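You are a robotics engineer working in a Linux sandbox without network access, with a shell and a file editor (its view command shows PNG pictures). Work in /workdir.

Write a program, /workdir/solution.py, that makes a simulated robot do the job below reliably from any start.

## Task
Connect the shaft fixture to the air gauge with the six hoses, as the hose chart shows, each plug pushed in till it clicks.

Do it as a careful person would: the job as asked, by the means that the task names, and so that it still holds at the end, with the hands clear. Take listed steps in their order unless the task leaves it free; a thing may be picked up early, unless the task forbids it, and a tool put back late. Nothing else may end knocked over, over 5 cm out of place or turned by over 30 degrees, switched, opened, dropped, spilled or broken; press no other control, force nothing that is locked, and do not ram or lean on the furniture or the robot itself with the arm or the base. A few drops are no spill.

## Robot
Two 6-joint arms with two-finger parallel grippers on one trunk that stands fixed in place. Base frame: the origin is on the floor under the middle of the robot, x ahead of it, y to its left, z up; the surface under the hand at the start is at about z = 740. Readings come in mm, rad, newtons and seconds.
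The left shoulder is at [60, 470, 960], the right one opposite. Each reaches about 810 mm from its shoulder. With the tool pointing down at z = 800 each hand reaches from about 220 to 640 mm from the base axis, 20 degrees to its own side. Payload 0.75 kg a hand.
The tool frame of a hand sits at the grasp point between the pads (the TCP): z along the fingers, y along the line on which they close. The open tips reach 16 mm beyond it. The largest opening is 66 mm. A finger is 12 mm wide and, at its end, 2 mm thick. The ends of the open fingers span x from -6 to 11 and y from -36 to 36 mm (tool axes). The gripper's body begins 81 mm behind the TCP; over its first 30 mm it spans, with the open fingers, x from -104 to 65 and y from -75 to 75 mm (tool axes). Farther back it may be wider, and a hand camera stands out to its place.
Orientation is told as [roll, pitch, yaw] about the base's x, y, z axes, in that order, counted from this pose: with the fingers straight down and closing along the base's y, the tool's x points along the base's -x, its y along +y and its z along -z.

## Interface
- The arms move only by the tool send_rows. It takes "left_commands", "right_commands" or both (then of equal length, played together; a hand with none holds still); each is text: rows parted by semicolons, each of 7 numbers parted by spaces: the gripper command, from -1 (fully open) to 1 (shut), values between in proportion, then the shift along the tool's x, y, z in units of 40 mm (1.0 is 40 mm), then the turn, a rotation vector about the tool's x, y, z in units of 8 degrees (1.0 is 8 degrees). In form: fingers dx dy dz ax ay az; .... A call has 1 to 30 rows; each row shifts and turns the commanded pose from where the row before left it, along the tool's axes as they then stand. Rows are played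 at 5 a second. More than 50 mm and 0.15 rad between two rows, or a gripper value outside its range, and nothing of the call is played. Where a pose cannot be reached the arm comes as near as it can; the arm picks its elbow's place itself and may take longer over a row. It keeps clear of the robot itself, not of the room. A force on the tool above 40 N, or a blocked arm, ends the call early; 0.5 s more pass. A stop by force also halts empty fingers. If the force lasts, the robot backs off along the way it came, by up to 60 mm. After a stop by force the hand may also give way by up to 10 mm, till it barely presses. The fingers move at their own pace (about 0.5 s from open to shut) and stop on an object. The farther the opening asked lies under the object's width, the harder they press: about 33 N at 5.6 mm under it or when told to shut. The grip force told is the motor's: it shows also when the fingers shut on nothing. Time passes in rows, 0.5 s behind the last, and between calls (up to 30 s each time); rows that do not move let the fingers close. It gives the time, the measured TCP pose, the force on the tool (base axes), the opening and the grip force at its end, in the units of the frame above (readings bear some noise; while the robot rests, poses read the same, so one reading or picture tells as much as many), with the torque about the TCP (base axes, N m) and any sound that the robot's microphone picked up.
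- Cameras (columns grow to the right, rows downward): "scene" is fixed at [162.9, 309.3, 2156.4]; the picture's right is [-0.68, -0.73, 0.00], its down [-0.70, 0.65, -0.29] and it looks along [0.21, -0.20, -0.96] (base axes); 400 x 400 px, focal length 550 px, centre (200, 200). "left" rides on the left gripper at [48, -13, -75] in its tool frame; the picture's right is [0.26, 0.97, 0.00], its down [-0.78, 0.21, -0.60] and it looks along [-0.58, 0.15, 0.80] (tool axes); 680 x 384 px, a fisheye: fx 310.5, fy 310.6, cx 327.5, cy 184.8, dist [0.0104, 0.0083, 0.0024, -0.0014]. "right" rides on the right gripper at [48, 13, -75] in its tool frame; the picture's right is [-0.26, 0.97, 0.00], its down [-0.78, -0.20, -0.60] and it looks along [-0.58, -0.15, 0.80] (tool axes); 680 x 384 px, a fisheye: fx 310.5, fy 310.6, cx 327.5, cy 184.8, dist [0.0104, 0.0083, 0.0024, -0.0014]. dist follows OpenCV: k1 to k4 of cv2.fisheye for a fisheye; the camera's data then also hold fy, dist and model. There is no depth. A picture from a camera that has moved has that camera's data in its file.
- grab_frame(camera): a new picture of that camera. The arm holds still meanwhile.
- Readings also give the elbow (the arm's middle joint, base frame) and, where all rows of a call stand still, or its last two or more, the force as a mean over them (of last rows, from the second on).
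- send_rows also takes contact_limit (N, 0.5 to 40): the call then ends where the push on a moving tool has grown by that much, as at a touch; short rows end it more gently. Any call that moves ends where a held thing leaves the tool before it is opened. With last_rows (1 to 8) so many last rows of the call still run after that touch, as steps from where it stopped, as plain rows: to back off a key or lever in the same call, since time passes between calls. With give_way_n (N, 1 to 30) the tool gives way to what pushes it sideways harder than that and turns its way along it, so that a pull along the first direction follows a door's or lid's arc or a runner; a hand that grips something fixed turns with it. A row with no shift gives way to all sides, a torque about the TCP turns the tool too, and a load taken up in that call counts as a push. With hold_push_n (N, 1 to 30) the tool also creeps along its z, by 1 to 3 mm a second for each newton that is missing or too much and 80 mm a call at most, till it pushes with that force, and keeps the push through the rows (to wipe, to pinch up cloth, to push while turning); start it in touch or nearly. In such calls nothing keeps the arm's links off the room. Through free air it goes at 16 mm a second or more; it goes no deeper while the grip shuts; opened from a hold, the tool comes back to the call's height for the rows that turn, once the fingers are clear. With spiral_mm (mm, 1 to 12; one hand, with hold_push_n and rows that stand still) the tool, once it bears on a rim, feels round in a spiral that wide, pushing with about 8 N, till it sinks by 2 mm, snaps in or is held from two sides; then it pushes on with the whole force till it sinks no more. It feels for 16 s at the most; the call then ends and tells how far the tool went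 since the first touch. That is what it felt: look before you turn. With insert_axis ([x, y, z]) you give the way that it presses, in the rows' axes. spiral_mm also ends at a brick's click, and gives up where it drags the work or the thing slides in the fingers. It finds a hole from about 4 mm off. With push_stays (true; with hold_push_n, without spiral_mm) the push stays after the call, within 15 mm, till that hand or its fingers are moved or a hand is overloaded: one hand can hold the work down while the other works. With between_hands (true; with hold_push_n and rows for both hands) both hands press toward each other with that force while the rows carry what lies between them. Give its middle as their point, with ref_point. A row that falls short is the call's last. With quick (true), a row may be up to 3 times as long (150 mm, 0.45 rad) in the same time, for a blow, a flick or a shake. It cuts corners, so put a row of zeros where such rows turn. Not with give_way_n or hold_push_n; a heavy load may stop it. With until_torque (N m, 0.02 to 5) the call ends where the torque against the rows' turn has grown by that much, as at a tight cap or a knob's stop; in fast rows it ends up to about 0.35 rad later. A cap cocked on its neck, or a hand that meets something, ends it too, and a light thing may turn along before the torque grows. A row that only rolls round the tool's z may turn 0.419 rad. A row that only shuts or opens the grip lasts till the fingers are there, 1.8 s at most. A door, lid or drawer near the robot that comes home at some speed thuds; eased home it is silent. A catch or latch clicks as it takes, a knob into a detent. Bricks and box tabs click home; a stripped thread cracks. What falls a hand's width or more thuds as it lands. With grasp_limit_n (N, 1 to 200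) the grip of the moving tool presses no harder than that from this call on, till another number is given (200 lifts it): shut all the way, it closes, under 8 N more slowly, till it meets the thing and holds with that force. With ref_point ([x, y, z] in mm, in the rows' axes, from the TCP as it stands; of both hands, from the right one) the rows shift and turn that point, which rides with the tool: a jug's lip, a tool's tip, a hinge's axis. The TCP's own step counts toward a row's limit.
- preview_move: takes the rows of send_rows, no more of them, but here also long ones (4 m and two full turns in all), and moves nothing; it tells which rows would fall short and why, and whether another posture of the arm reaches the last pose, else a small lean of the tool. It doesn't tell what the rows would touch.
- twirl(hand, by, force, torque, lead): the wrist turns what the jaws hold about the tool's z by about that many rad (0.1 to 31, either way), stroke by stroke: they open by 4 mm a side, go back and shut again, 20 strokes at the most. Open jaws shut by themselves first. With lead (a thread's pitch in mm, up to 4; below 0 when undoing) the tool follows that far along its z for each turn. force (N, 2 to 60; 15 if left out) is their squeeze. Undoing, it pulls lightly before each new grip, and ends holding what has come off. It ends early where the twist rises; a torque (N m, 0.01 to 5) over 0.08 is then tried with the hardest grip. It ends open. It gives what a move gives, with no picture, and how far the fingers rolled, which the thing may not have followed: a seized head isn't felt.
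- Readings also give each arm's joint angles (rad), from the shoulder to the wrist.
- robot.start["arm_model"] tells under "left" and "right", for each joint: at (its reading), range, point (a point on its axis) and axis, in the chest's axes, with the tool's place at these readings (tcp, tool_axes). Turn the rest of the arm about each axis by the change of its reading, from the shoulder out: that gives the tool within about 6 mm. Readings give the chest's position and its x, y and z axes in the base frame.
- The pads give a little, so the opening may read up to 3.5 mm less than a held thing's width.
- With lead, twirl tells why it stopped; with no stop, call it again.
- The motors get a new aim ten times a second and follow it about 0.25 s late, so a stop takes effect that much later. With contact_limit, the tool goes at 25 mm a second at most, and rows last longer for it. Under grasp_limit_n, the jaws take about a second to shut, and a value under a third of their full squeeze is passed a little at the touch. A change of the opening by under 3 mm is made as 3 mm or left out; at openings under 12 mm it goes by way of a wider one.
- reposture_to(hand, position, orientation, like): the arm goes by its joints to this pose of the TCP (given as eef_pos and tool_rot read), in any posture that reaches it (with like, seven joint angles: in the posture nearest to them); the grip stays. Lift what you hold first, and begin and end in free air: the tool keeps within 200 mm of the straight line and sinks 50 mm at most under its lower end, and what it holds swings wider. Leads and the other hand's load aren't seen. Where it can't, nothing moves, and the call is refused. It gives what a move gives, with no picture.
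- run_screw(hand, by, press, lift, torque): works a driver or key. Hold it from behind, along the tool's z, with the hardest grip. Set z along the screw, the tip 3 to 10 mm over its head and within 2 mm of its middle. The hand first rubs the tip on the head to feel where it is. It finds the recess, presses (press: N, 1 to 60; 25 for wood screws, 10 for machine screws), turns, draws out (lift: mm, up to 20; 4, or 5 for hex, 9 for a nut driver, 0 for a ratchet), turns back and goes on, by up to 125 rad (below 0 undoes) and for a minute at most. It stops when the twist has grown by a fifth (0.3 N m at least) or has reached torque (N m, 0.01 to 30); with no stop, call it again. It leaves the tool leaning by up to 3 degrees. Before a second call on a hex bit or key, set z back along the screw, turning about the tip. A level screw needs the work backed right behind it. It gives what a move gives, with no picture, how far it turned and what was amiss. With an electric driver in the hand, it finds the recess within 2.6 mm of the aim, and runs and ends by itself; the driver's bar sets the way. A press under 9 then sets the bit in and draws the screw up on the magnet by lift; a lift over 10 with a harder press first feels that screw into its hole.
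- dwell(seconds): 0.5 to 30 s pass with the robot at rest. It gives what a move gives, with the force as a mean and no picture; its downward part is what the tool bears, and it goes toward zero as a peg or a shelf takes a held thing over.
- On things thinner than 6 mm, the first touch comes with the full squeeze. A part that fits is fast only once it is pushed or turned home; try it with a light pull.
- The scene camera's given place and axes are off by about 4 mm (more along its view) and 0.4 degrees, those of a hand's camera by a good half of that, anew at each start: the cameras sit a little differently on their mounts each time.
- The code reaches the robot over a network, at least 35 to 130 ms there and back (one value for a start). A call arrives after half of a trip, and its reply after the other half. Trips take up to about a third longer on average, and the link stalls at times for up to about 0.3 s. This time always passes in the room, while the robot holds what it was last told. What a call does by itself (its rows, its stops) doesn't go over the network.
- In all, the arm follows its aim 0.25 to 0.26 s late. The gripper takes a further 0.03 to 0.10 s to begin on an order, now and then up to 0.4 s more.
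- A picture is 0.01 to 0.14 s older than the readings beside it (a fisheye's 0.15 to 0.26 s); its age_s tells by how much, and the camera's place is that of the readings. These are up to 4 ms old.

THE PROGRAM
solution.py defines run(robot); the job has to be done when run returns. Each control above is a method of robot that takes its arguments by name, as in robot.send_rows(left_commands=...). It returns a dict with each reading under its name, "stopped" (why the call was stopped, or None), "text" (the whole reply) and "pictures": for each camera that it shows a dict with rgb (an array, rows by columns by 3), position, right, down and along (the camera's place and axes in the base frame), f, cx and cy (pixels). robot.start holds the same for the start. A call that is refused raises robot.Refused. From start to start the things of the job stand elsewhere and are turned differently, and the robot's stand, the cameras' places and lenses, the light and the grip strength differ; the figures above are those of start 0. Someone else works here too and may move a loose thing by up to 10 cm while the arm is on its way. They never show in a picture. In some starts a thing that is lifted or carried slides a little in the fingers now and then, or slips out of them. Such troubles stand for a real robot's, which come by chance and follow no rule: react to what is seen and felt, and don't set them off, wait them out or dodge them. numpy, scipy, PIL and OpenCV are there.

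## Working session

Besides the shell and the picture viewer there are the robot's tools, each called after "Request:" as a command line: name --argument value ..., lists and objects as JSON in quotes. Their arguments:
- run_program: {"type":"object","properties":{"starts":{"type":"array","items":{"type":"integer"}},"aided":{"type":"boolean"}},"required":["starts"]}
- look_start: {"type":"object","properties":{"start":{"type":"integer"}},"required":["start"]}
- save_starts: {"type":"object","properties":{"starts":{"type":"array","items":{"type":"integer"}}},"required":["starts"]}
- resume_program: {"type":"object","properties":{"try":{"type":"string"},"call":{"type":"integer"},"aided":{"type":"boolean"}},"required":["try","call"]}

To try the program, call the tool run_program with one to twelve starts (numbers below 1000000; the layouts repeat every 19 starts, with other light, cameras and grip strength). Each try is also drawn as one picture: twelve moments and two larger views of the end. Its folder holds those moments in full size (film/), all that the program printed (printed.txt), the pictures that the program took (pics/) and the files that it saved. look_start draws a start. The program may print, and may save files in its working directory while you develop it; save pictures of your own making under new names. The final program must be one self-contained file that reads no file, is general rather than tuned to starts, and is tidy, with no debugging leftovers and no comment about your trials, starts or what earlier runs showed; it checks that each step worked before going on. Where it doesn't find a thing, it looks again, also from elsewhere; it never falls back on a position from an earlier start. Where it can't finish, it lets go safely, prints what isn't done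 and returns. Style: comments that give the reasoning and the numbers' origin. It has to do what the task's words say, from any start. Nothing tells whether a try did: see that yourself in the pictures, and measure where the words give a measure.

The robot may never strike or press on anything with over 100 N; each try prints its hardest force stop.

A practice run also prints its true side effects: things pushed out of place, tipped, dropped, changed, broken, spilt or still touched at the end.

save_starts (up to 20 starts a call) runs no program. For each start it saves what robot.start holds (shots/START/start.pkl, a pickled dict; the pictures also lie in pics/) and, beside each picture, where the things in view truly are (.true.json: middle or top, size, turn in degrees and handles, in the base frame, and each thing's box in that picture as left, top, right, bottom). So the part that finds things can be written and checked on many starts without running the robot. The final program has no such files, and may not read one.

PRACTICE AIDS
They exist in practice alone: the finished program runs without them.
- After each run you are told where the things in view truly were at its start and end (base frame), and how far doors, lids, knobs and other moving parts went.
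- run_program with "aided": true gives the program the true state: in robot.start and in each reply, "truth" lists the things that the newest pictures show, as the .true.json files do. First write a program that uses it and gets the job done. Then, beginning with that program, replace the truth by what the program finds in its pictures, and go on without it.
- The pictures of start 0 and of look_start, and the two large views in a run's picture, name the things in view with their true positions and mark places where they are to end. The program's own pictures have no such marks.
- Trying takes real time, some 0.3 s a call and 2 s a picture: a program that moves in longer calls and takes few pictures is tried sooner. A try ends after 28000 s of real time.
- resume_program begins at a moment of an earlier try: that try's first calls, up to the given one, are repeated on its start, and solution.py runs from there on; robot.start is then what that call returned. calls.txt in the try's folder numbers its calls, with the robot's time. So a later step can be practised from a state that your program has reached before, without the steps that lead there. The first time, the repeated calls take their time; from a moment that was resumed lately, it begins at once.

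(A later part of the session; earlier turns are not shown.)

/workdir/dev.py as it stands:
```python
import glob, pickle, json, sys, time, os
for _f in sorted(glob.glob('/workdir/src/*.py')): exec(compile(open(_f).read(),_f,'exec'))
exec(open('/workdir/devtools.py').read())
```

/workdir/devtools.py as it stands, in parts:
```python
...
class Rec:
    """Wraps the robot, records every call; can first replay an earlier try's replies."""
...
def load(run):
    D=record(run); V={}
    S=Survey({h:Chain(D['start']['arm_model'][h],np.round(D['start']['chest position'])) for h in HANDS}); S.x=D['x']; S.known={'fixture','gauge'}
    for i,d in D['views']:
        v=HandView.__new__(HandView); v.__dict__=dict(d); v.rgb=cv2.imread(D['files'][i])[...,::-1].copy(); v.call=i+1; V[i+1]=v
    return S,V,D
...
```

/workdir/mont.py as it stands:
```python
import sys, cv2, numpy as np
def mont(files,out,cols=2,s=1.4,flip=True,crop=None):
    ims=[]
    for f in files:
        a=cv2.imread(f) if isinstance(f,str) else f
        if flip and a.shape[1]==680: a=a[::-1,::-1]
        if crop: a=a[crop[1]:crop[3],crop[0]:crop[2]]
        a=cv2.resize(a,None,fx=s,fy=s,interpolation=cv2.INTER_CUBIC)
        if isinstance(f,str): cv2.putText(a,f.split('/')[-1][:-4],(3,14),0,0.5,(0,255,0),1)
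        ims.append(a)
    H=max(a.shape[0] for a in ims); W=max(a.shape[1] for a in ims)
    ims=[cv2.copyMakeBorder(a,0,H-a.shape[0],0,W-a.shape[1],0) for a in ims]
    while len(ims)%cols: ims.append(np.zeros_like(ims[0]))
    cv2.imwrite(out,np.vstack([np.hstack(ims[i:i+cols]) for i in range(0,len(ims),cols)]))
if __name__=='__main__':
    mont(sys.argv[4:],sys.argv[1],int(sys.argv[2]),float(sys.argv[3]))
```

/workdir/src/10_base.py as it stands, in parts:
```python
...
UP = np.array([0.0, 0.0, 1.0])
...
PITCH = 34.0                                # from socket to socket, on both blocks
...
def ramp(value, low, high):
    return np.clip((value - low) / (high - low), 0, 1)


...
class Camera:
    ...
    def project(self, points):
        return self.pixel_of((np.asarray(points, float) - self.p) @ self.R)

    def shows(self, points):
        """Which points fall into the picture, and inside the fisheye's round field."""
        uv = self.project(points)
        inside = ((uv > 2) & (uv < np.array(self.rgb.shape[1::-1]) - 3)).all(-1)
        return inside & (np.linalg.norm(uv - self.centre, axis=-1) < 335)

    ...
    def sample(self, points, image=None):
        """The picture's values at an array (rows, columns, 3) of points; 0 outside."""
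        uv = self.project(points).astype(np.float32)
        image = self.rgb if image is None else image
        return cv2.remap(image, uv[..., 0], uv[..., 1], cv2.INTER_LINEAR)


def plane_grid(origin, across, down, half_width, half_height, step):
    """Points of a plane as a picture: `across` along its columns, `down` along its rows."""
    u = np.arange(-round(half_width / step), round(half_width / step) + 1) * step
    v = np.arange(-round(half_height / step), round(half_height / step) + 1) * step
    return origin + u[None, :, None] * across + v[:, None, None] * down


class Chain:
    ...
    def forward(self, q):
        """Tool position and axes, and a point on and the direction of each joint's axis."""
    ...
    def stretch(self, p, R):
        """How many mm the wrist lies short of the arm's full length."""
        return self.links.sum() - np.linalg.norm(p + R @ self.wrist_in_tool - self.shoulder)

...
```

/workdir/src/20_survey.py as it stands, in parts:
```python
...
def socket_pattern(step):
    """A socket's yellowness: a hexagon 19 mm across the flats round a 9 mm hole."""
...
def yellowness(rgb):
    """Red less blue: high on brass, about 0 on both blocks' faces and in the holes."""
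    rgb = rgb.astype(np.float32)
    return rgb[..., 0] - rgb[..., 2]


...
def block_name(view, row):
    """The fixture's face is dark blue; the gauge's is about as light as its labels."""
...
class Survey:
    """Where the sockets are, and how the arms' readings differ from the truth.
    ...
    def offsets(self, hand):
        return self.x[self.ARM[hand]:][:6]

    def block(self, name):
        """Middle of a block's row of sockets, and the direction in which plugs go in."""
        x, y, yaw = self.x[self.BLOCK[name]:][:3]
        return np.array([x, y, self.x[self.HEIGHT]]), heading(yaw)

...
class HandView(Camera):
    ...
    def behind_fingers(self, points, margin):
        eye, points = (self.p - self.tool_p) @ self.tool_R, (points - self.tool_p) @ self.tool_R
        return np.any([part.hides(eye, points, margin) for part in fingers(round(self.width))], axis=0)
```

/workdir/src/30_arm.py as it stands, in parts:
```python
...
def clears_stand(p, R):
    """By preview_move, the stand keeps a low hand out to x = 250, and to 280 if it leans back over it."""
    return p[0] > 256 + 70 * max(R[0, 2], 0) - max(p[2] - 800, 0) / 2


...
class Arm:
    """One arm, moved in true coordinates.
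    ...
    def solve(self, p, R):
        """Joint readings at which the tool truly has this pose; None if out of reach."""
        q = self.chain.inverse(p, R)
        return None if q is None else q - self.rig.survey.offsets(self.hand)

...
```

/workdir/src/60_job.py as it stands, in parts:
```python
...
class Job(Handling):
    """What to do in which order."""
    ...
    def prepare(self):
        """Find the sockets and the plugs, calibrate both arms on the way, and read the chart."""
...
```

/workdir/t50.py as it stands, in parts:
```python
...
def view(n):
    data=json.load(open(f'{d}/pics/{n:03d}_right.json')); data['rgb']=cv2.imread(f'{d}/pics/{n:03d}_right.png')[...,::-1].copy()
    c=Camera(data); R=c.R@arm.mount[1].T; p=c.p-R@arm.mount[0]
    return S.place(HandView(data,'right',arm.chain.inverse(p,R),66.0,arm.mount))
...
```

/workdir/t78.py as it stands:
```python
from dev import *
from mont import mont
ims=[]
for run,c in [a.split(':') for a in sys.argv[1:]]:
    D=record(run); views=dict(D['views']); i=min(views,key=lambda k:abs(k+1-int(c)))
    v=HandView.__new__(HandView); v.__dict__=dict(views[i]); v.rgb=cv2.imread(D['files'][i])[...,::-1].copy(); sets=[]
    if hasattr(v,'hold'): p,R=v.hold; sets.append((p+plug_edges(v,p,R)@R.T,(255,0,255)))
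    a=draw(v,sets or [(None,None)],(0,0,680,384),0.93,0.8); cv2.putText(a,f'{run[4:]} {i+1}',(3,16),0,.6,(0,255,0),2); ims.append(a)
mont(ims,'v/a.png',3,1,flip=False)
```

View /workdir/v/a.png

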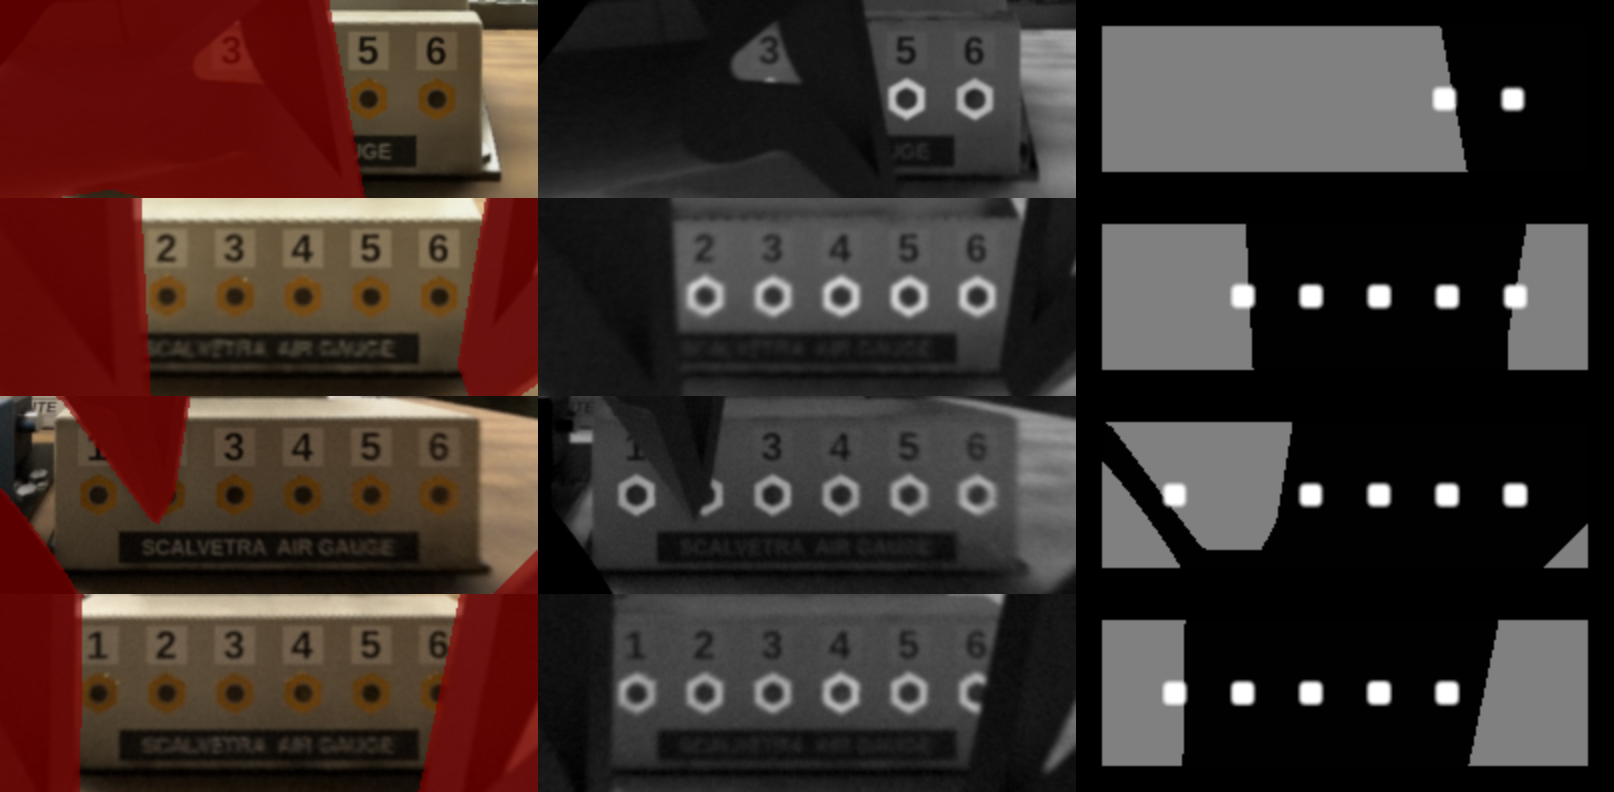

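```bash
cd /workdir && cat > t81.py <<'EOF'
from dev import *
import dev
from mont import mont
ims=[]
orig=Survey.row_shift
for run in sys.argv[1:]:
    T,V,D=load(run)
    def hook(S,view,name):
        out=orig(S,view,name)
        if view.hand=='right' and len(ims)<100:
            (middle, inward), reach, pattern = S.block(name), 60, socket_pattern(1.0)
            across, rim = np.cross(inward, UP), len(pattern) // 2
            grid = plane_grid(middle, across, -UP, 2.5 * PITCH + reach + rim, 36 + rim, 1.0)
            score = cv2.matchTemplate(view.sample(grid, yellowness(view.rgb)), pattern, cv2.TM_CCOEFF_NORMED)
            vis=(view.shows(grid) & ~view.behind_fingers(grid, 1.0))
            plain = cv2.erode(vis.astype(np.uint8), np.ones_like(pattern))
            hit = ramp(cv2.blur(cv2.dilate(score, np.ones((9, 9))), (5, 5)), 0.55, 0.85)
            votes = hit - (1 - hit) * plain[rim:-rim, rim:-rim]
            a=np.ascontiguousarray(view.sample(grid)[...,::-1]).astype(np.uint8); b=a.copy(); b[~vis]//=3; b[~vis,2]+=90
            vv=cv2.cvtColor(cv2.copyMakeBorder((votes*127+128).astype(np.uint8),rim,rim,rim,rim,cv2.BORDER_CONSTANT),8)
            for i in range(6):
                for x in (b,vv): cv2.circle(x,(reach+rim+round(i*PITCH),36+rim),2,(0,255,0),-1)
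            ims.extend(cv2.resize(x,None,fx=1.5,fy=1.5) for x in (b,vv))
            print(run,len(rec.calls),name,out,'block',S.x[S.BLOCK[name]:][:3],'true',T.x[S.BLOCK[name]:][:3],'off',np.degrees(S.offsets('right')),np.degrees(T.offsets('right')))
        return out
    Survey.row_shift=hook
    rec=Rec(None,run,45,'/dev/null')
    try: Job(rec).prepare()
    except SystemExit as e: print(e)
mont(ims,'v/a.png',4,1,flip=False)
EOF
python t81.py 049_start92 049_start87
```

```text
049_start92 37 gauge None block [ 539.05 -264.8    -0.09] true [ 532.07 -225.33    0.01] off [-0.   -0.01  0.01 -0.95  1.99 -0.98] [ 1.78  0.1  -0.09 -3.62  0.06 -2.23]
049_start92 39 gauge [-0.28 -2.99 -4.  ] block [ 539.05 -264.8    -0.09] true [ 532.07 -225.33    0.01] off [-0.   -0.01  0.01 -0.95  1.99 -0.98] [ 1.78  0.1  -0.09 -3.62  0.06 -2.23]
049_start92 39 gauge [-0.5  -2.96 -7.  ] block [ 535.18 -280.91   -0.17] true [ 532.07 -225.33    0.01] off [ 0.   -0.15  0.13 -0.68  1.97  2.35] [ 1.78  0.1  -0.09 -3.62  0.06 -2.23]
049_start92 41 gauge [-0. -0.  0.] block [ 531.08 -280.7    -0.17] true [ 532.07 -225.33    0.01] off [ 0.   -0.4   0.1   1.35  1.41  0.57] [ 1.78  0.1  -0.09 -3.62  0.06 -2.23]
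049_start92 43 gauge [ 6.38 34.41  3.  ] block [ 529.71 -283.4    -0.18] true [ 532.07 -225.33    0.01] off [ 0.   -0.7   0.46  0.95  1.28  1.46] [ 1.78  0.1  -0.09 -3.62  0.06 -2.23]
049_start92 45 gauge [-0. -0.  0.] block [ 540.05 -237.54   -0.01] true [ 532.07 -225.33    0.01] off [-0.    0.33 -0.63 -2.28  0.41 -4.03] [ 1.78  0.1  -0.09 -3.62  0.06 -2.23]
Setback: the right camera's views of the gauge do not agree.
end of replay
049_start87 37 gauge None block [ 527.48 -189.77    0.12] true [ 531.7  -232.76   -0.01] off [-0.   -0.02 -0.02  0.72 -1.35  0.7 ] [-1.02 -0.08  0.2   1.21  1.48  5.92]
049_start87 39 gauge [-0.82  6.95 10.  ] block [ 527.48 -189.77    0.12] true [ 531.7  -232.76   -0.01] off [-0.   -0.02 -0.02  0.72 -1.35  0.7 ] [-1.02 -0.08  0.2   1.21  1.48  5.92]
049_start87 39 gauge None block [ 531.08 -179.67    0.16] true [ 531.7  -232.76   -0.01] off [-0.    0.85 -0.   -2.14 -1.45  1.08] [-1.02 -0.08  0.2   1.21  1.48  5.92]
049_start87 41 gauge [-0.66  3.95  3.  ] block [ 531.08 -179.67    0.16] true [ 531.7  -232.76   -0.01] off [-0.    0.85 -0.   -2.14 -1.45  1.08] [-1.02 -0.08  0.2   1.21  1.48  5.92]
049_start87 41 gauge None block [ 538.01 -173.74    0.18] true [ 531.7  -232.76   -0.01] off [-0.    1.62 -1.32 -1.8  -0.95  0.1 ] [-1.02 -0.08  0.2   1.21  1.48  5.92]
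049_start87 43 gauge [  5.71 -31.49   0.  ] block [ 538.01 -173.74    0.18] true [ 531.7  -232.76   -0.01] off [-0.    1.62 -1.32 -1.8  -0.95  0.1 ] [-1.02 -0.08  0.2   1.21  1.48  5.92]
049_start87 43 gauge None block [ 530.78 -223.34   -0.  ] true [ 531.7  -232.76   -0.01] off [ 0.    0.2   0.85 -3.51  0.1  10.57] [-1.02 -0.08  0.2   1.21  1.48  5.92]
049_start87 45 gauge [-0. -1.  0.] block [ 530.78 -223.34   -0.  ] true [ 531.7  -232.76   -0.01] off [ 0.    0.2   0.85 -3.51  0.1  10.57] [-1.02 -0.08  0.2   1.21  1.48  5.92]
049_start87 45 gauge [ 0. -0.  0.] block [ 527.02 -225.13    0.  ] true [ 531.7  -232.76   -0.01] off [ 0.   -0.16  0.51  0.38  1.21  6.85] [-1.02 -0.08  0.2   1.21  1.48  5.92]
end of replay
```

View /workdir/v/a.png

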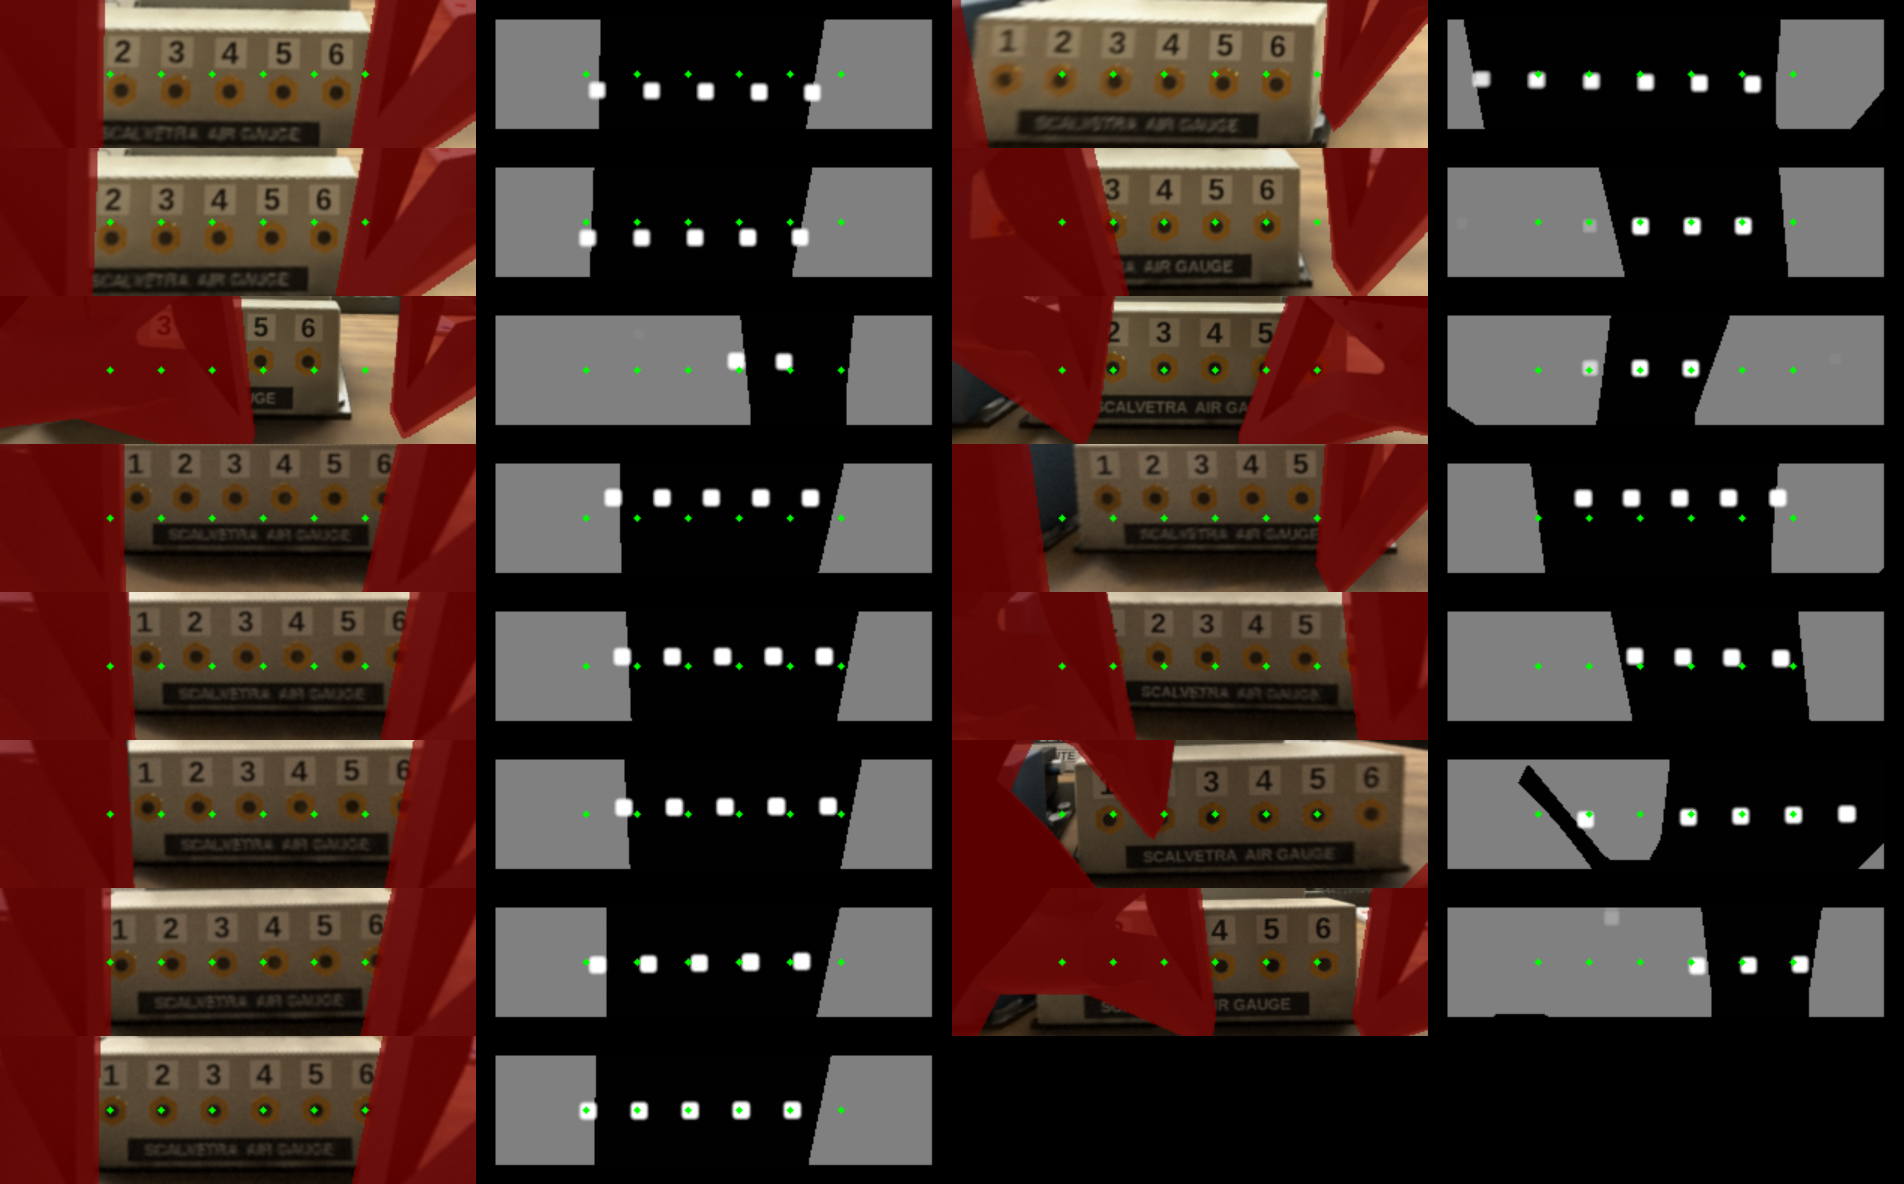

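```bash
cd /workdir && grep -n "row_shift\|\.observe(\|\.measure(\|\.adopt(\|row_middle\|\.add(view" src/*.py; grep -n "def hides" -A16 src/15_shapes.py; grep -n "def shows" -A8 src/10_base.py; grep -n "def plane_grid" -A8 src/*.py; cat ed.py; grep -v scan runs/049_start300/out.txt | head -0; python t78.py 049_start300:33 049_start300:35 049_start300:37 049_start300:39 049_start300:41 049_start300:71 049_start300:73 049_start300:75 049_start300:77
```

```text
src/20_survey.py:206:        self.add(view, [(name, i, pixel) for i, pixel in enumerate(view.project(points))])
src/20_survey.py:208:        if self.observe(view, name, 4, least=4):
src/20_survey.py:214:    def row_shift(self, view, name):
src/20_survey.py:249:        seen = [(name, i, self.measure(view, name, i, reach, shift)) for i in range(6) if (name, i) not in self.filled]
src/20_survey.py:252:            self.add(view, seen)
src/35_setup.py:20:def row_middle(view, row):
src/35_setup.py:38:        if rows and len(rows[0]) == 6 and arm.rig.survey.adopt(name, rows[0], view):
src/35_setup.py:41:            middle = row_middle(view, rows[0])
src/35_setup.py:61:            shift = survey.row_shift(survey.place(view), name)
src/35_setup.py:65:                good += survey.observe(view, name, 8, least=2, shift=shift)
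src/35_setup.py:93:            if not sight_whole_row(arm, name, row_middle(view, row)):
src/45_insert.py:40:        self.survey.observe(view, self.socket[0], 3)
src/50_handling.py:361:            if self.survey.measure(view, *socket, 3) is not None:
32:    def hides(self, eye, points, margin=-0.2):
33-        """Which lines of sight pass through the body, grown by `margin` mm."""
34-        outside = self.planes[:, :3] @ eye + self.planes[:, 3] - margin
35-        rate = (points - eye) @ self.planes[:, :3].T + 1e-9
36-        crossing = -outside / rate
37-        return np.where(rate < 0, crossing, 0).max(-1) < np.where(rate > 0, crossing, 1).min(-1).clip(max=1)
38-
39-
40-def box(origin, ahead, depth, half_width, height):
41-    return Solid([origin + x * ahead + y * np.cross(UP, ahead) + z * UP
42-                  for x in depth for y in (-half_width, half_width) for z in height])
43-
44-
45-def lathe(sides, *rings):
46-    """A body round the x axis through rings of (x, radius), with a corner on the y axis."""
47-    angles = np.arange(sides) * 2 * np.pi / sides
48-    return Solid([(x, r * np.cos(a), r * np.sin(a)) for x, r in rings for a in angles])
86:    def shows(self, points):
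87-        """Which points fall into the picture, and inside the fisheye's round field."""
88-        uv = self.project(points)
89-        inside = ((uv > 2) & (uv < np.array(self.rgb.shape[1::-1]) - 3)).all(-1)
90-        return inside & (np.linalg.norm(uv - self.centre, axis=-1) < 335)
91-
92-    @functools.cached_property
93-    def log_rgb(self):
94-        return np.log(cv2.GaussianBlur(self.rgb.astype(np.float32), (0, 0), 0.7) + 15)
src/10_base.py:103:def plane_grid(origin, across, down, half_width, half_height, step):
src/10_base.py-104-    """Points of a plane as a picture: `across` along its columns, `down` along its rows."""
src/10_base.py-105-    u = np.arange(-round(half_width / step), round(half_width / step) + 1) * step
src/10_base.py-106-    v = np.arange(-round(half_height / step), round(half_height / step) + 1) * step
src/10_base.py-107-    return origin + u[None, :, None] * across + v[:, None, None] * down
src/10_base.py-108-
src/10_base.py-109-
src/10_base.py-110-class Chain:
src/10_base.py-111-    """An arm's kinematics, from the arm model that the robot tells."""
def sub(p,*pairs):
    s=open(p).read()
    for a,b in pairs:
        assert s.count(a)==1,(p,a,s.count(a))
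        s=s.replace(a,b)
    open(p,'w').write(s)
def between(p,a,b,new):
    s=open(p).read(); i=s.index(a); j=s.index(b,i) if b else len(s); open(p,'w').write(s[:i]+new+s[j:])
def rep(p,a,b): sub(p,(a,b))
```

View /workdir/v/a.png

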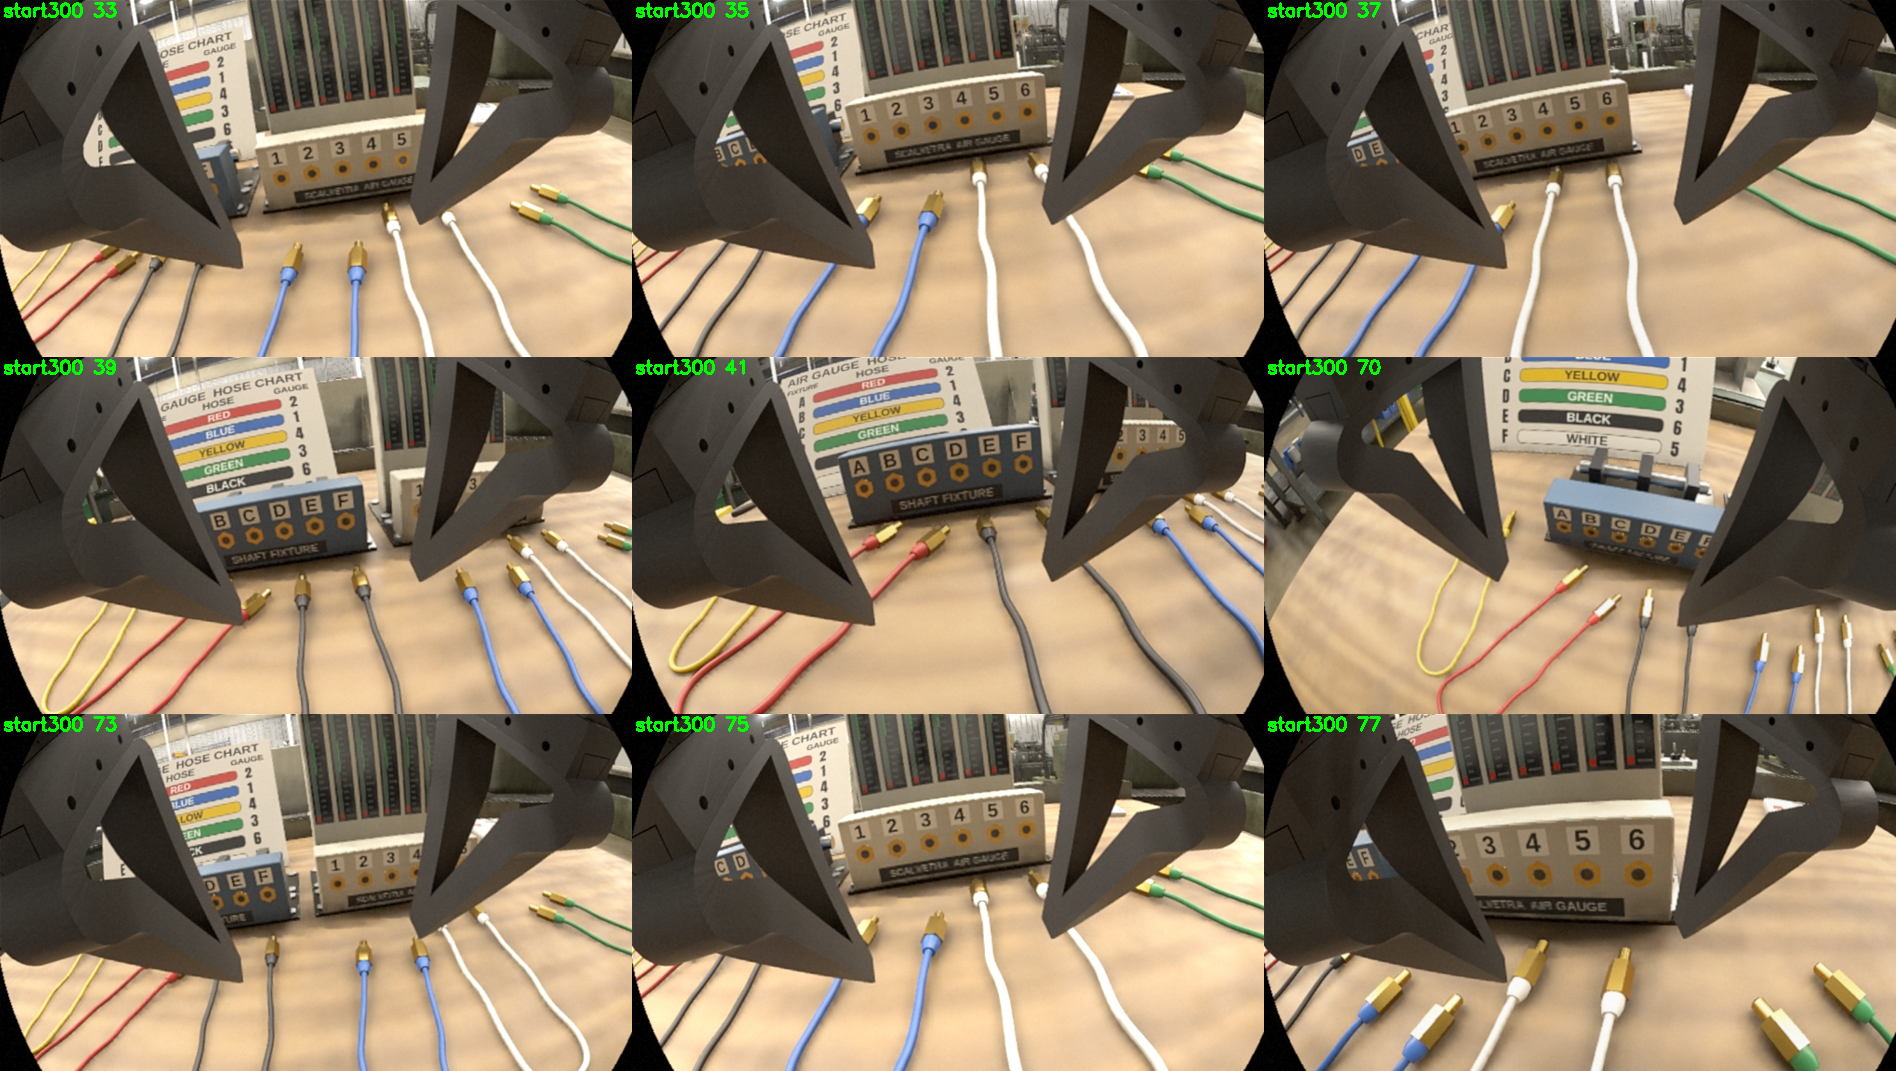

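```bash
cd /workdir && cat > t82.py <<'EOF'
from dev import *
import dev
run=sys.argv[1]
o=dev.socket_rows; ob=dev.is_brass_ring
def hb(view,centre,across):
    angles = np.arange(12)[None, :, None] * np.pi / 6
    ring = view.sample(centre + 7.2 * (np.cos(angles) * across + np.sin(angles) * UP))[0]
    red, _, blue = np.median(ring, axis=0); R.append((view.project(centre).round().tolist(),round(float(blue/red),2)))
    return ob(view,centre,across)
def h(view):
    global R; R=[]
    r=o(view); print(len(rec.calls),[(len(x),block_name(view,x),x[[0,-1]].round().tolist()) for x in r]); print('   ',sorted(R)); return r
dev.socket_rows=h; dev.is_brass_ring=hb
rec=Rec(None,run,int(sys.argv[2]),'/dev/null')
try: Job(rec).prepare()
except SystemExit as e: print(e)
EOF
python t82.py 049_start300 76
```

```text
6 []
    [([209.0, 212.0], 0.64), ([209.0, 213.0], 0.65), ([215.0, 190.0], 0.17), ([216.0, 190.0], 0.19), ([216.0, 190.0], 0.21), ([308.0, 174.0], 0.27), ([361.0, 181.0], 0.35)]
8 [(6, 'fixture', [[540.0, 99.0, 798.0], [535.0, -71.0, 797.0]])]
    [([203.0, 219.0], 0.68), ([204.0, 219.0], 0.68), ([209.0, 196.0], 0.27), ([210.0, 197.0], 0.19), ([210.0, 197.0], 0.21), ([236.0, 224.0], 0.68), ([236.0, 226.0], 0.71), ([241.0, 202.0], 0.2), ([241.0, 203.0], 0.24), ([242.0, 203.0], 0.21), ([269.0, 231.0], 0.63), ([269.0, 231.0], 0.67), ([274.0, 208.0], 0.2), ([274.0, 208.0], 0.25), ([275.0, 208.0], 0.19), ([305.0, 236.0], 0.64), ([308.0, 214.0], 0.16), ([308.0, 214.0], 0.18), ([309.0, 214.0], 0.25), ([339.0, 242.0], 0.62), ([341.0, 218.0], 0.23), ([342.0, 219.0], 0.17), ([342.0, 219.0], 0.19), ([374.0, 246.0], 0.61), ([375.0, 224.0], 0.18), ([375.0, 224.0], 0.18), ([375.0, 224.0], 0.25)]
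10 [(6, 'fixture', [[535.0, 97.0, 797.0], [534.0, -73.0, 797.0]])]
    [([99.0, 213.0], 0.29), ([99.0, 214.0], 0.29), ([212.0, 180.0], 0.6), ([220.0, 267.0], 0.66), ([221.0, 266.0], 0.65), ([225.0, 242.0], 0.25), ([226.0, 241.0], 0.2), ([226.0, 242.0], 0.19), ([254.0, 273.0], 0.64), ([256.0, 273.0], 0.66), ([259.0, 248.0], 0.18), ([260.0, 248.0], 0.19), ([260.0, 248.0], 0.25), ([290.0, 278.0], 0.64), ([294.0, 253.0], 0.19), ([294.0, 253.0], 0.26), ([295.0, 253.0], 0.19), ([328.0, 283.0], 0.63), ([329.0, 259.0], 0.18), ([329.0, 259.0], 0.24), ([330.0, 260.0], 0.18), ([362.0, 289.0], 0.63), ([362.0, 290.0], 0.66), ([364.0, 264.0], 0.18), ([364.0, 264.0], 0.19), ([365.0, 264.0], 0.24), ([396.0, 291.0], 0.61), ([396.0, 293.0], 0.62), ([397.0, 267.0], 0.18), ([397.0, 267.0], 0.23), ([397.0, 292.0], 0.6), ([398.0, 268.0], 0.17), ([398.0, 268.0], 0.2), ([427.0, 297.0], 0.81), ([428.0, 297.0], 0.81)]
33 [(5, 'gauge', [[534.0, -160.0, 784.0], [537.0, -296.0, 783.0]])]
    [([245.0, 212.0], 0.31), ([246.0, 211.0], 0.25), ([247.0, 211.0], 0.28), ([277.0, 207.0], 0.2), ([277.0, 207.0], 0.22), ([277.0, 207.0], 0.25), ([310.0, 201.0], 0.23), ([310.0, 202.0], 0.21), ([310.0, 202.0], 0.27), ([343.0, 196.0], 0.27), ([343.0, 197.0], 0.21), ([344.0, 197.0], 0.23), ([376.0, 191.0], 0.24), ([376.0, 192.0], 0.26), ([377.0, 191.0], 0.2)]
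35 [(3, 'gauge', [[551.0, -263.0, 784.0], [536.0, -329.0, 787.0]]), (3, 'gauge', [[540.0, -160.0, 785.0], [553.0, -227.0, 782.0]])]
    [([254.0, 262.0], 0.18), ([254.0, 263.0], 0.21), ([254.0, 264.0], 0.25), ([286.0, 258.0], 0.29), ([286.0, 259.0], 0.24), ([287.0, 259.0], 0.21), ([321.0, 255.0], 0.22), ([322.0, 254.0], 0.23), ([322.0, 254.0], 0.3), ([356.0, 248.0], 0.23), ([356.0, 249.0], 0.26), ([356.0, 249.0], 0.31), ([389.0, 242.0], 0.23), ([389.0, 243.0], 0.19), ([389.0, 244.0], 0.28), ([422.0, 237.0], 0.21), ([422.0, 237.0], 0.22), ([422.0, 237.0], 0.31), ([541.0, 210.0], 0.31), ([542.0, 211.0], 0.29), ([542.0, 212.0], 0.26), ([569.0, 224.0], 0.68), ([585.0, 217.0], 0.69), ([585.0, 218.0], 0.67)]
37 [(5, 'gauge', [[545.0, -193.0, 784.0], [533.0, -328.0, 788.0]])]
    [([306.0, 253.0], 0.22), ([306.0, 254.0], 0.2), ([307.0, 254.0], 0.29), ([340.0, 248.0], 0.29), ([341.0, 249.0], 0.21), ([341.0, 249.0], 0.21), ([374.0, 242.0], 0.21), ([374.0, 243.0], 0.3), ([375.0, 243.0], 0.19), ([406.0, 238.0], 0.32), ([407.0, 237.0], 0.2), ([407.0, 237.0], 0.21), ([438.0, 232.0], 0.21), ([438.0, 232.0], 0.23), ([439.0, 230.0], 0.36), ([559.0, 224.0], 0.67), ([578.0, 218.0], 0.68)]
39 [(5, 'fixture', [[541.0, 63.0, 779.0], [543.0, -73.0, 780.0]])]
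    [([307.0, 206.0], 0.22), ([307.0, 206.0], 0.26), ([307.0, 207.0], 0.2), ([309.0, 230.0], 0.66), ([310.0, 230.0], 0.65), ([340.0, 201.0], 0.2), ([340.0, 201.0], 0.25), ([340.0, 202.0], 0.21), ([344.0, 224.0], 0.65), ([344.0, 226.0], 0.69), ([373.0, 196.0], 0.2), ([373.0, 196.0], 0.21), ([374.0, 196.0], 0.26), ([377.0, 218.0], 0.66), ([405.0, 190.0], 0.23), ([405.0, 191.0], 0.18), ([405.0, 191.0], 0.19), ([412.0, 213.0], 0.62), ([436.0, 185.0], 0.19), ([436.0, 186.0], 0.2), ([436.0, 186.0], 0.25), ([442.0, 207.0], 0.6), ([442.0, 208.0], 0.64)]
41 [(6, 'fixture', [[541.0, 98.0, 780.0], [536.0, -72.0, 783.0]])]
    [([154.0, 276.0], 0.26), ([154.0, 277.0], 0.31), ([155.0, 277.0], 0.25), ([258.0, 268.0], 0.23), ([258.0, 268.0], 0.24), ([259.0, 268.0], 0.31), ([260.0, 293.0], 0.63), ([260.0, 293.0], 0.66), ([292.0, 264.0], 0.19), ([292.0, 264.0], 0.21), ([292.0, 265.0], 0.28), ([296.0, 289.0], 0.65), ([296.0, 290.0], 0.66), ([327.0, 259.0], 0.17), ([327.0, 259.0], 0.19), ([327.0, 259.0], 0.25), ([330.0, 284.0], 0.63), ([330.0, 285.0], 0.63), ([361.0, 254.0], 0.26), ([361.0, 255.0], 0.2), ([362.0, 254.0], 0.18), ([366.0, 278.0], 0.63), ([367.0, 280.0], 0.65), ([396.0, 247.0], 0.22), ([396.0, 248.0], 0.18), ([397.0, 248.0], 0.16), ([401.0, 272.0], 0.61), ([402.0, 273.0], 0.62), ([430.0, 241.0], 0.18), ([430.0, 242.0], 0.17), ([430.0, 242.0], 0.23), ([435.0, 265.0], 0.58), ([435.0, 267.0], 0.62), ([457.0, 220.0], 0.61)]
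60 [(4, 'fixture', [[537.0, 114.0, 785.0], [541.0, 12.0, 785.0]])]
    [([67.0, 211.0], 0.68), ([221.0, 201.0], 0.69), ([226.0, 182.0], 0.24), ([227.0, 182.0], 0.22), ([227.0, 182.0], 0.24), ([251.0, 207.0], 0.66), ([255.0, 186.0], 0.22), ([255.0, 186.0], 0.23), ([256.0, 186.0], 0.2), ([280.0, 210.0], 0.6), ([280.0, 211.0], 0.7), ([284.0, 190.0], 0.19), ([284.0, 190.0], 0.22), ([285.0, 191.0], 0.2), ([311.0, 215.0], 0.64), ([311.0, 215.0], 0.64), ([314.0, 194.0], 0.21), ([314.0, 195.0], 0.19), ([315.0, 195.0], 0.2)]
62 [(5, 'fixture', [[537.0, 80.0, 785.0], [540.0, -56.0, 784.0]])]
    [([265.0, 199.0], 0.67), ([265.0, 200.0], 0.66), ([270.0, 174.0], 0.17), ([270.0, 174.0], 0.28), ([270.0, 175.0], 0.18), ([303.0, 204.0], 0.66), ([305.0, 180.0], 0.19), ([306.0, 179.0], 0.28), ([306.0, 180.0], 0.19), ([340.0, 209.0], 0.64), ([342.0, 184.0], 0.26), ([342.0, 185.0], 0.19), ([343.0, 185.0], 0.18), ([377.0, 216.0], 0.63), ([379.0, 190.0], 0.18), ([379.0, 191.0], 0.17), ([379.0, 191.0], 0.21), ([379.0, 191.0], 0.27), ([413.0, 195.0], 0.19), ([413.0, 195.0], 0.2), ([413.0, 196.0], 0.18), ([413.0, 220.0], 0.66), ([414.0, 196.0], 0.25)]
64 []
    [([300.0, 157.0], 0.32)]
73 [(3, 'fixture', [[520.0, 4.0, 793.0], [504.0, -62.0, 800.0]]), (3, 'gauge', [[543.0, -142.0, 783.0], [542.0, -210.0, 784.0]])]
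    [([257.0, 209.0], 0.28), ([257.0, 210.0], 0.42), ([258.0, 209.0], 0.24), ([258.0, 209.0], 0.26), ([286.0, 205.0], 0.22), ([286.0, 205.0], 0.25), ([286.0, 206.0], 0.26), ([286.0, 206.0], 0.4), ([315.0, 200.0], 0.21), ([315.0, 201.0], 0.38), ([316.0, 200.0], 0.24), ([316.0, 201.0], 0.23), ([391.0, 189.0], 0.23), ([391.0, 189.0], 0.25), ([391.0, 190.0], 0.24), ([395.0, 209.0], 0.65), ([396.0, 209.0], 0.67), ([419.0, 185.0], 0.24), ([419.0, 185.0], 0.25), ([420.0, 185.0], 0.23), ([425.0, 204.0], 0.62), ([426.0, 205.0], 0.68), ([446.0, 180.0], 0.28), ([446.0, 181.0], 0.26), ([447.0, 180.0], 0.35), ([450.0, 199.0], 0.68)]
75 [(6, 'gauge', [[541.0, -141.0, 785.0], [540.0, -311.0, 785.0]])]
    [([254.0, 259.0], 0.25), ([255.0, 258.0], 0.19), ([255.0, 260.0], 0.2), ([288.0, 255.0], 0.27), ([289.0, 255.0], 0.2), ([289.0, 255.0], 0.24), ([323.0, 251.0], 0.25), ([324.0, 250.0], 0.2), ([324.0, 250.0], 0.25), ([359.0, 245.0], 0.21), ([359.0, 246.0], 0.26), ([360.0, 245.0], 0.25), ([393.0, 238.0], 0.25), ([394.0, 239.0], 0.23), ([395.0, 240.0], 0.2), ([427.0, 232.0], 0.2), ([428.0, 232.0], 0.24), ([429.0, 232.0], 0.23), ([492.0, 299.0], 0.33), ([563.0, 226.0], 0.7)]
end of replay
```

```bash
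cd /workdir && cat > t83.py <<'EOF'
from dev import *
import dev
run=sys.argv[1]
o=Arm.reaches
def h(self,p,R,slack=12.0):
    r=o(self,p,R,slack); q=self.solve(p,R)
    if not r: print(len(rec.calls),self.hand,p,round(self.chain.stretch(p,R)),q, q is not None and clears_stand(*self.chain.forward(q)[:2]))
    return r
Arm.reaches=h
rec=Rec(None,run,int(sys.argv[2]),'/dev/null')
try: Job(rec).prepare()
except SystemExit as e: print(e)
EOF
python t83.py 049_start300 52; python t83.py 049_start92 45; ls -d runs/*/pics | wc -l;  ls -d runs/*/pics
```

```text
35 right [ 318.14 -344.27  812.12] 404 [ 0.6   0.03  2.66 -1.52  0.21  1.93] True
35 right [ 318.14 -344.27  812.12] 404 [ 0.6   0.03  2.66 -1.52  0.21  1.93] True
35 right [ 318.14 -324.27  812.12] 392 [ 0.68  0.06  2.62 -1.41  0.25  1.89] True
35 right [ 318.14 -364.27  812.12] 414 [ 0.51  0.01  2.69 -1.67  0.17  2.  ] True
37 right [ 318.14 -394.27  812.12] 427 [ 0.36 -0.02  2.74 -2.01  0.11  2.21] True
45 right [447.21  11.76 828.98] -2 None False
45 right [450.58  12.91 835.07] -14 None False
45 right [454.37  14.07 840.91] -27 None False
end of replay
35 right [ 415.19 -291.03  831.39] 287 [0.46 0.21 2.23 0.03 0.24 0.24] True
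41 right [ 448.97 -296.38  805.08] 275 [ 0.53  0.36  2.18 -1.16  0.23  2.03] True
41 right [ 449.77 -298.25  810.42] 268 [ 0.49  0.34  2.15 -0.72  0.23  1.55] True
41 right [ 450.94 -300.23  815.66] 260 [ 0.45  0.33  2.11 -0.33  0.27  1.14] True
41 right [ 475.92 -336.23  790.42] 248 [ 0.38  0.43  2.07 -0.6   0.27  0.89] True
43 right [ 496.75 -236.33  790.58] 211 [0.48 0.51 1.93 0.18 0.18 0.39] True
Setback: the right camera's views of the gauge do not agree.
end of replay
8
runs/049_start300/pics
runs/049_start301/pics
runs/049_start302/pics
runs/049_start303/pics
runs/049_start304/pics
runs/049_start305/pics
runs/049_start87/pics
runs/049_start92/pics
```

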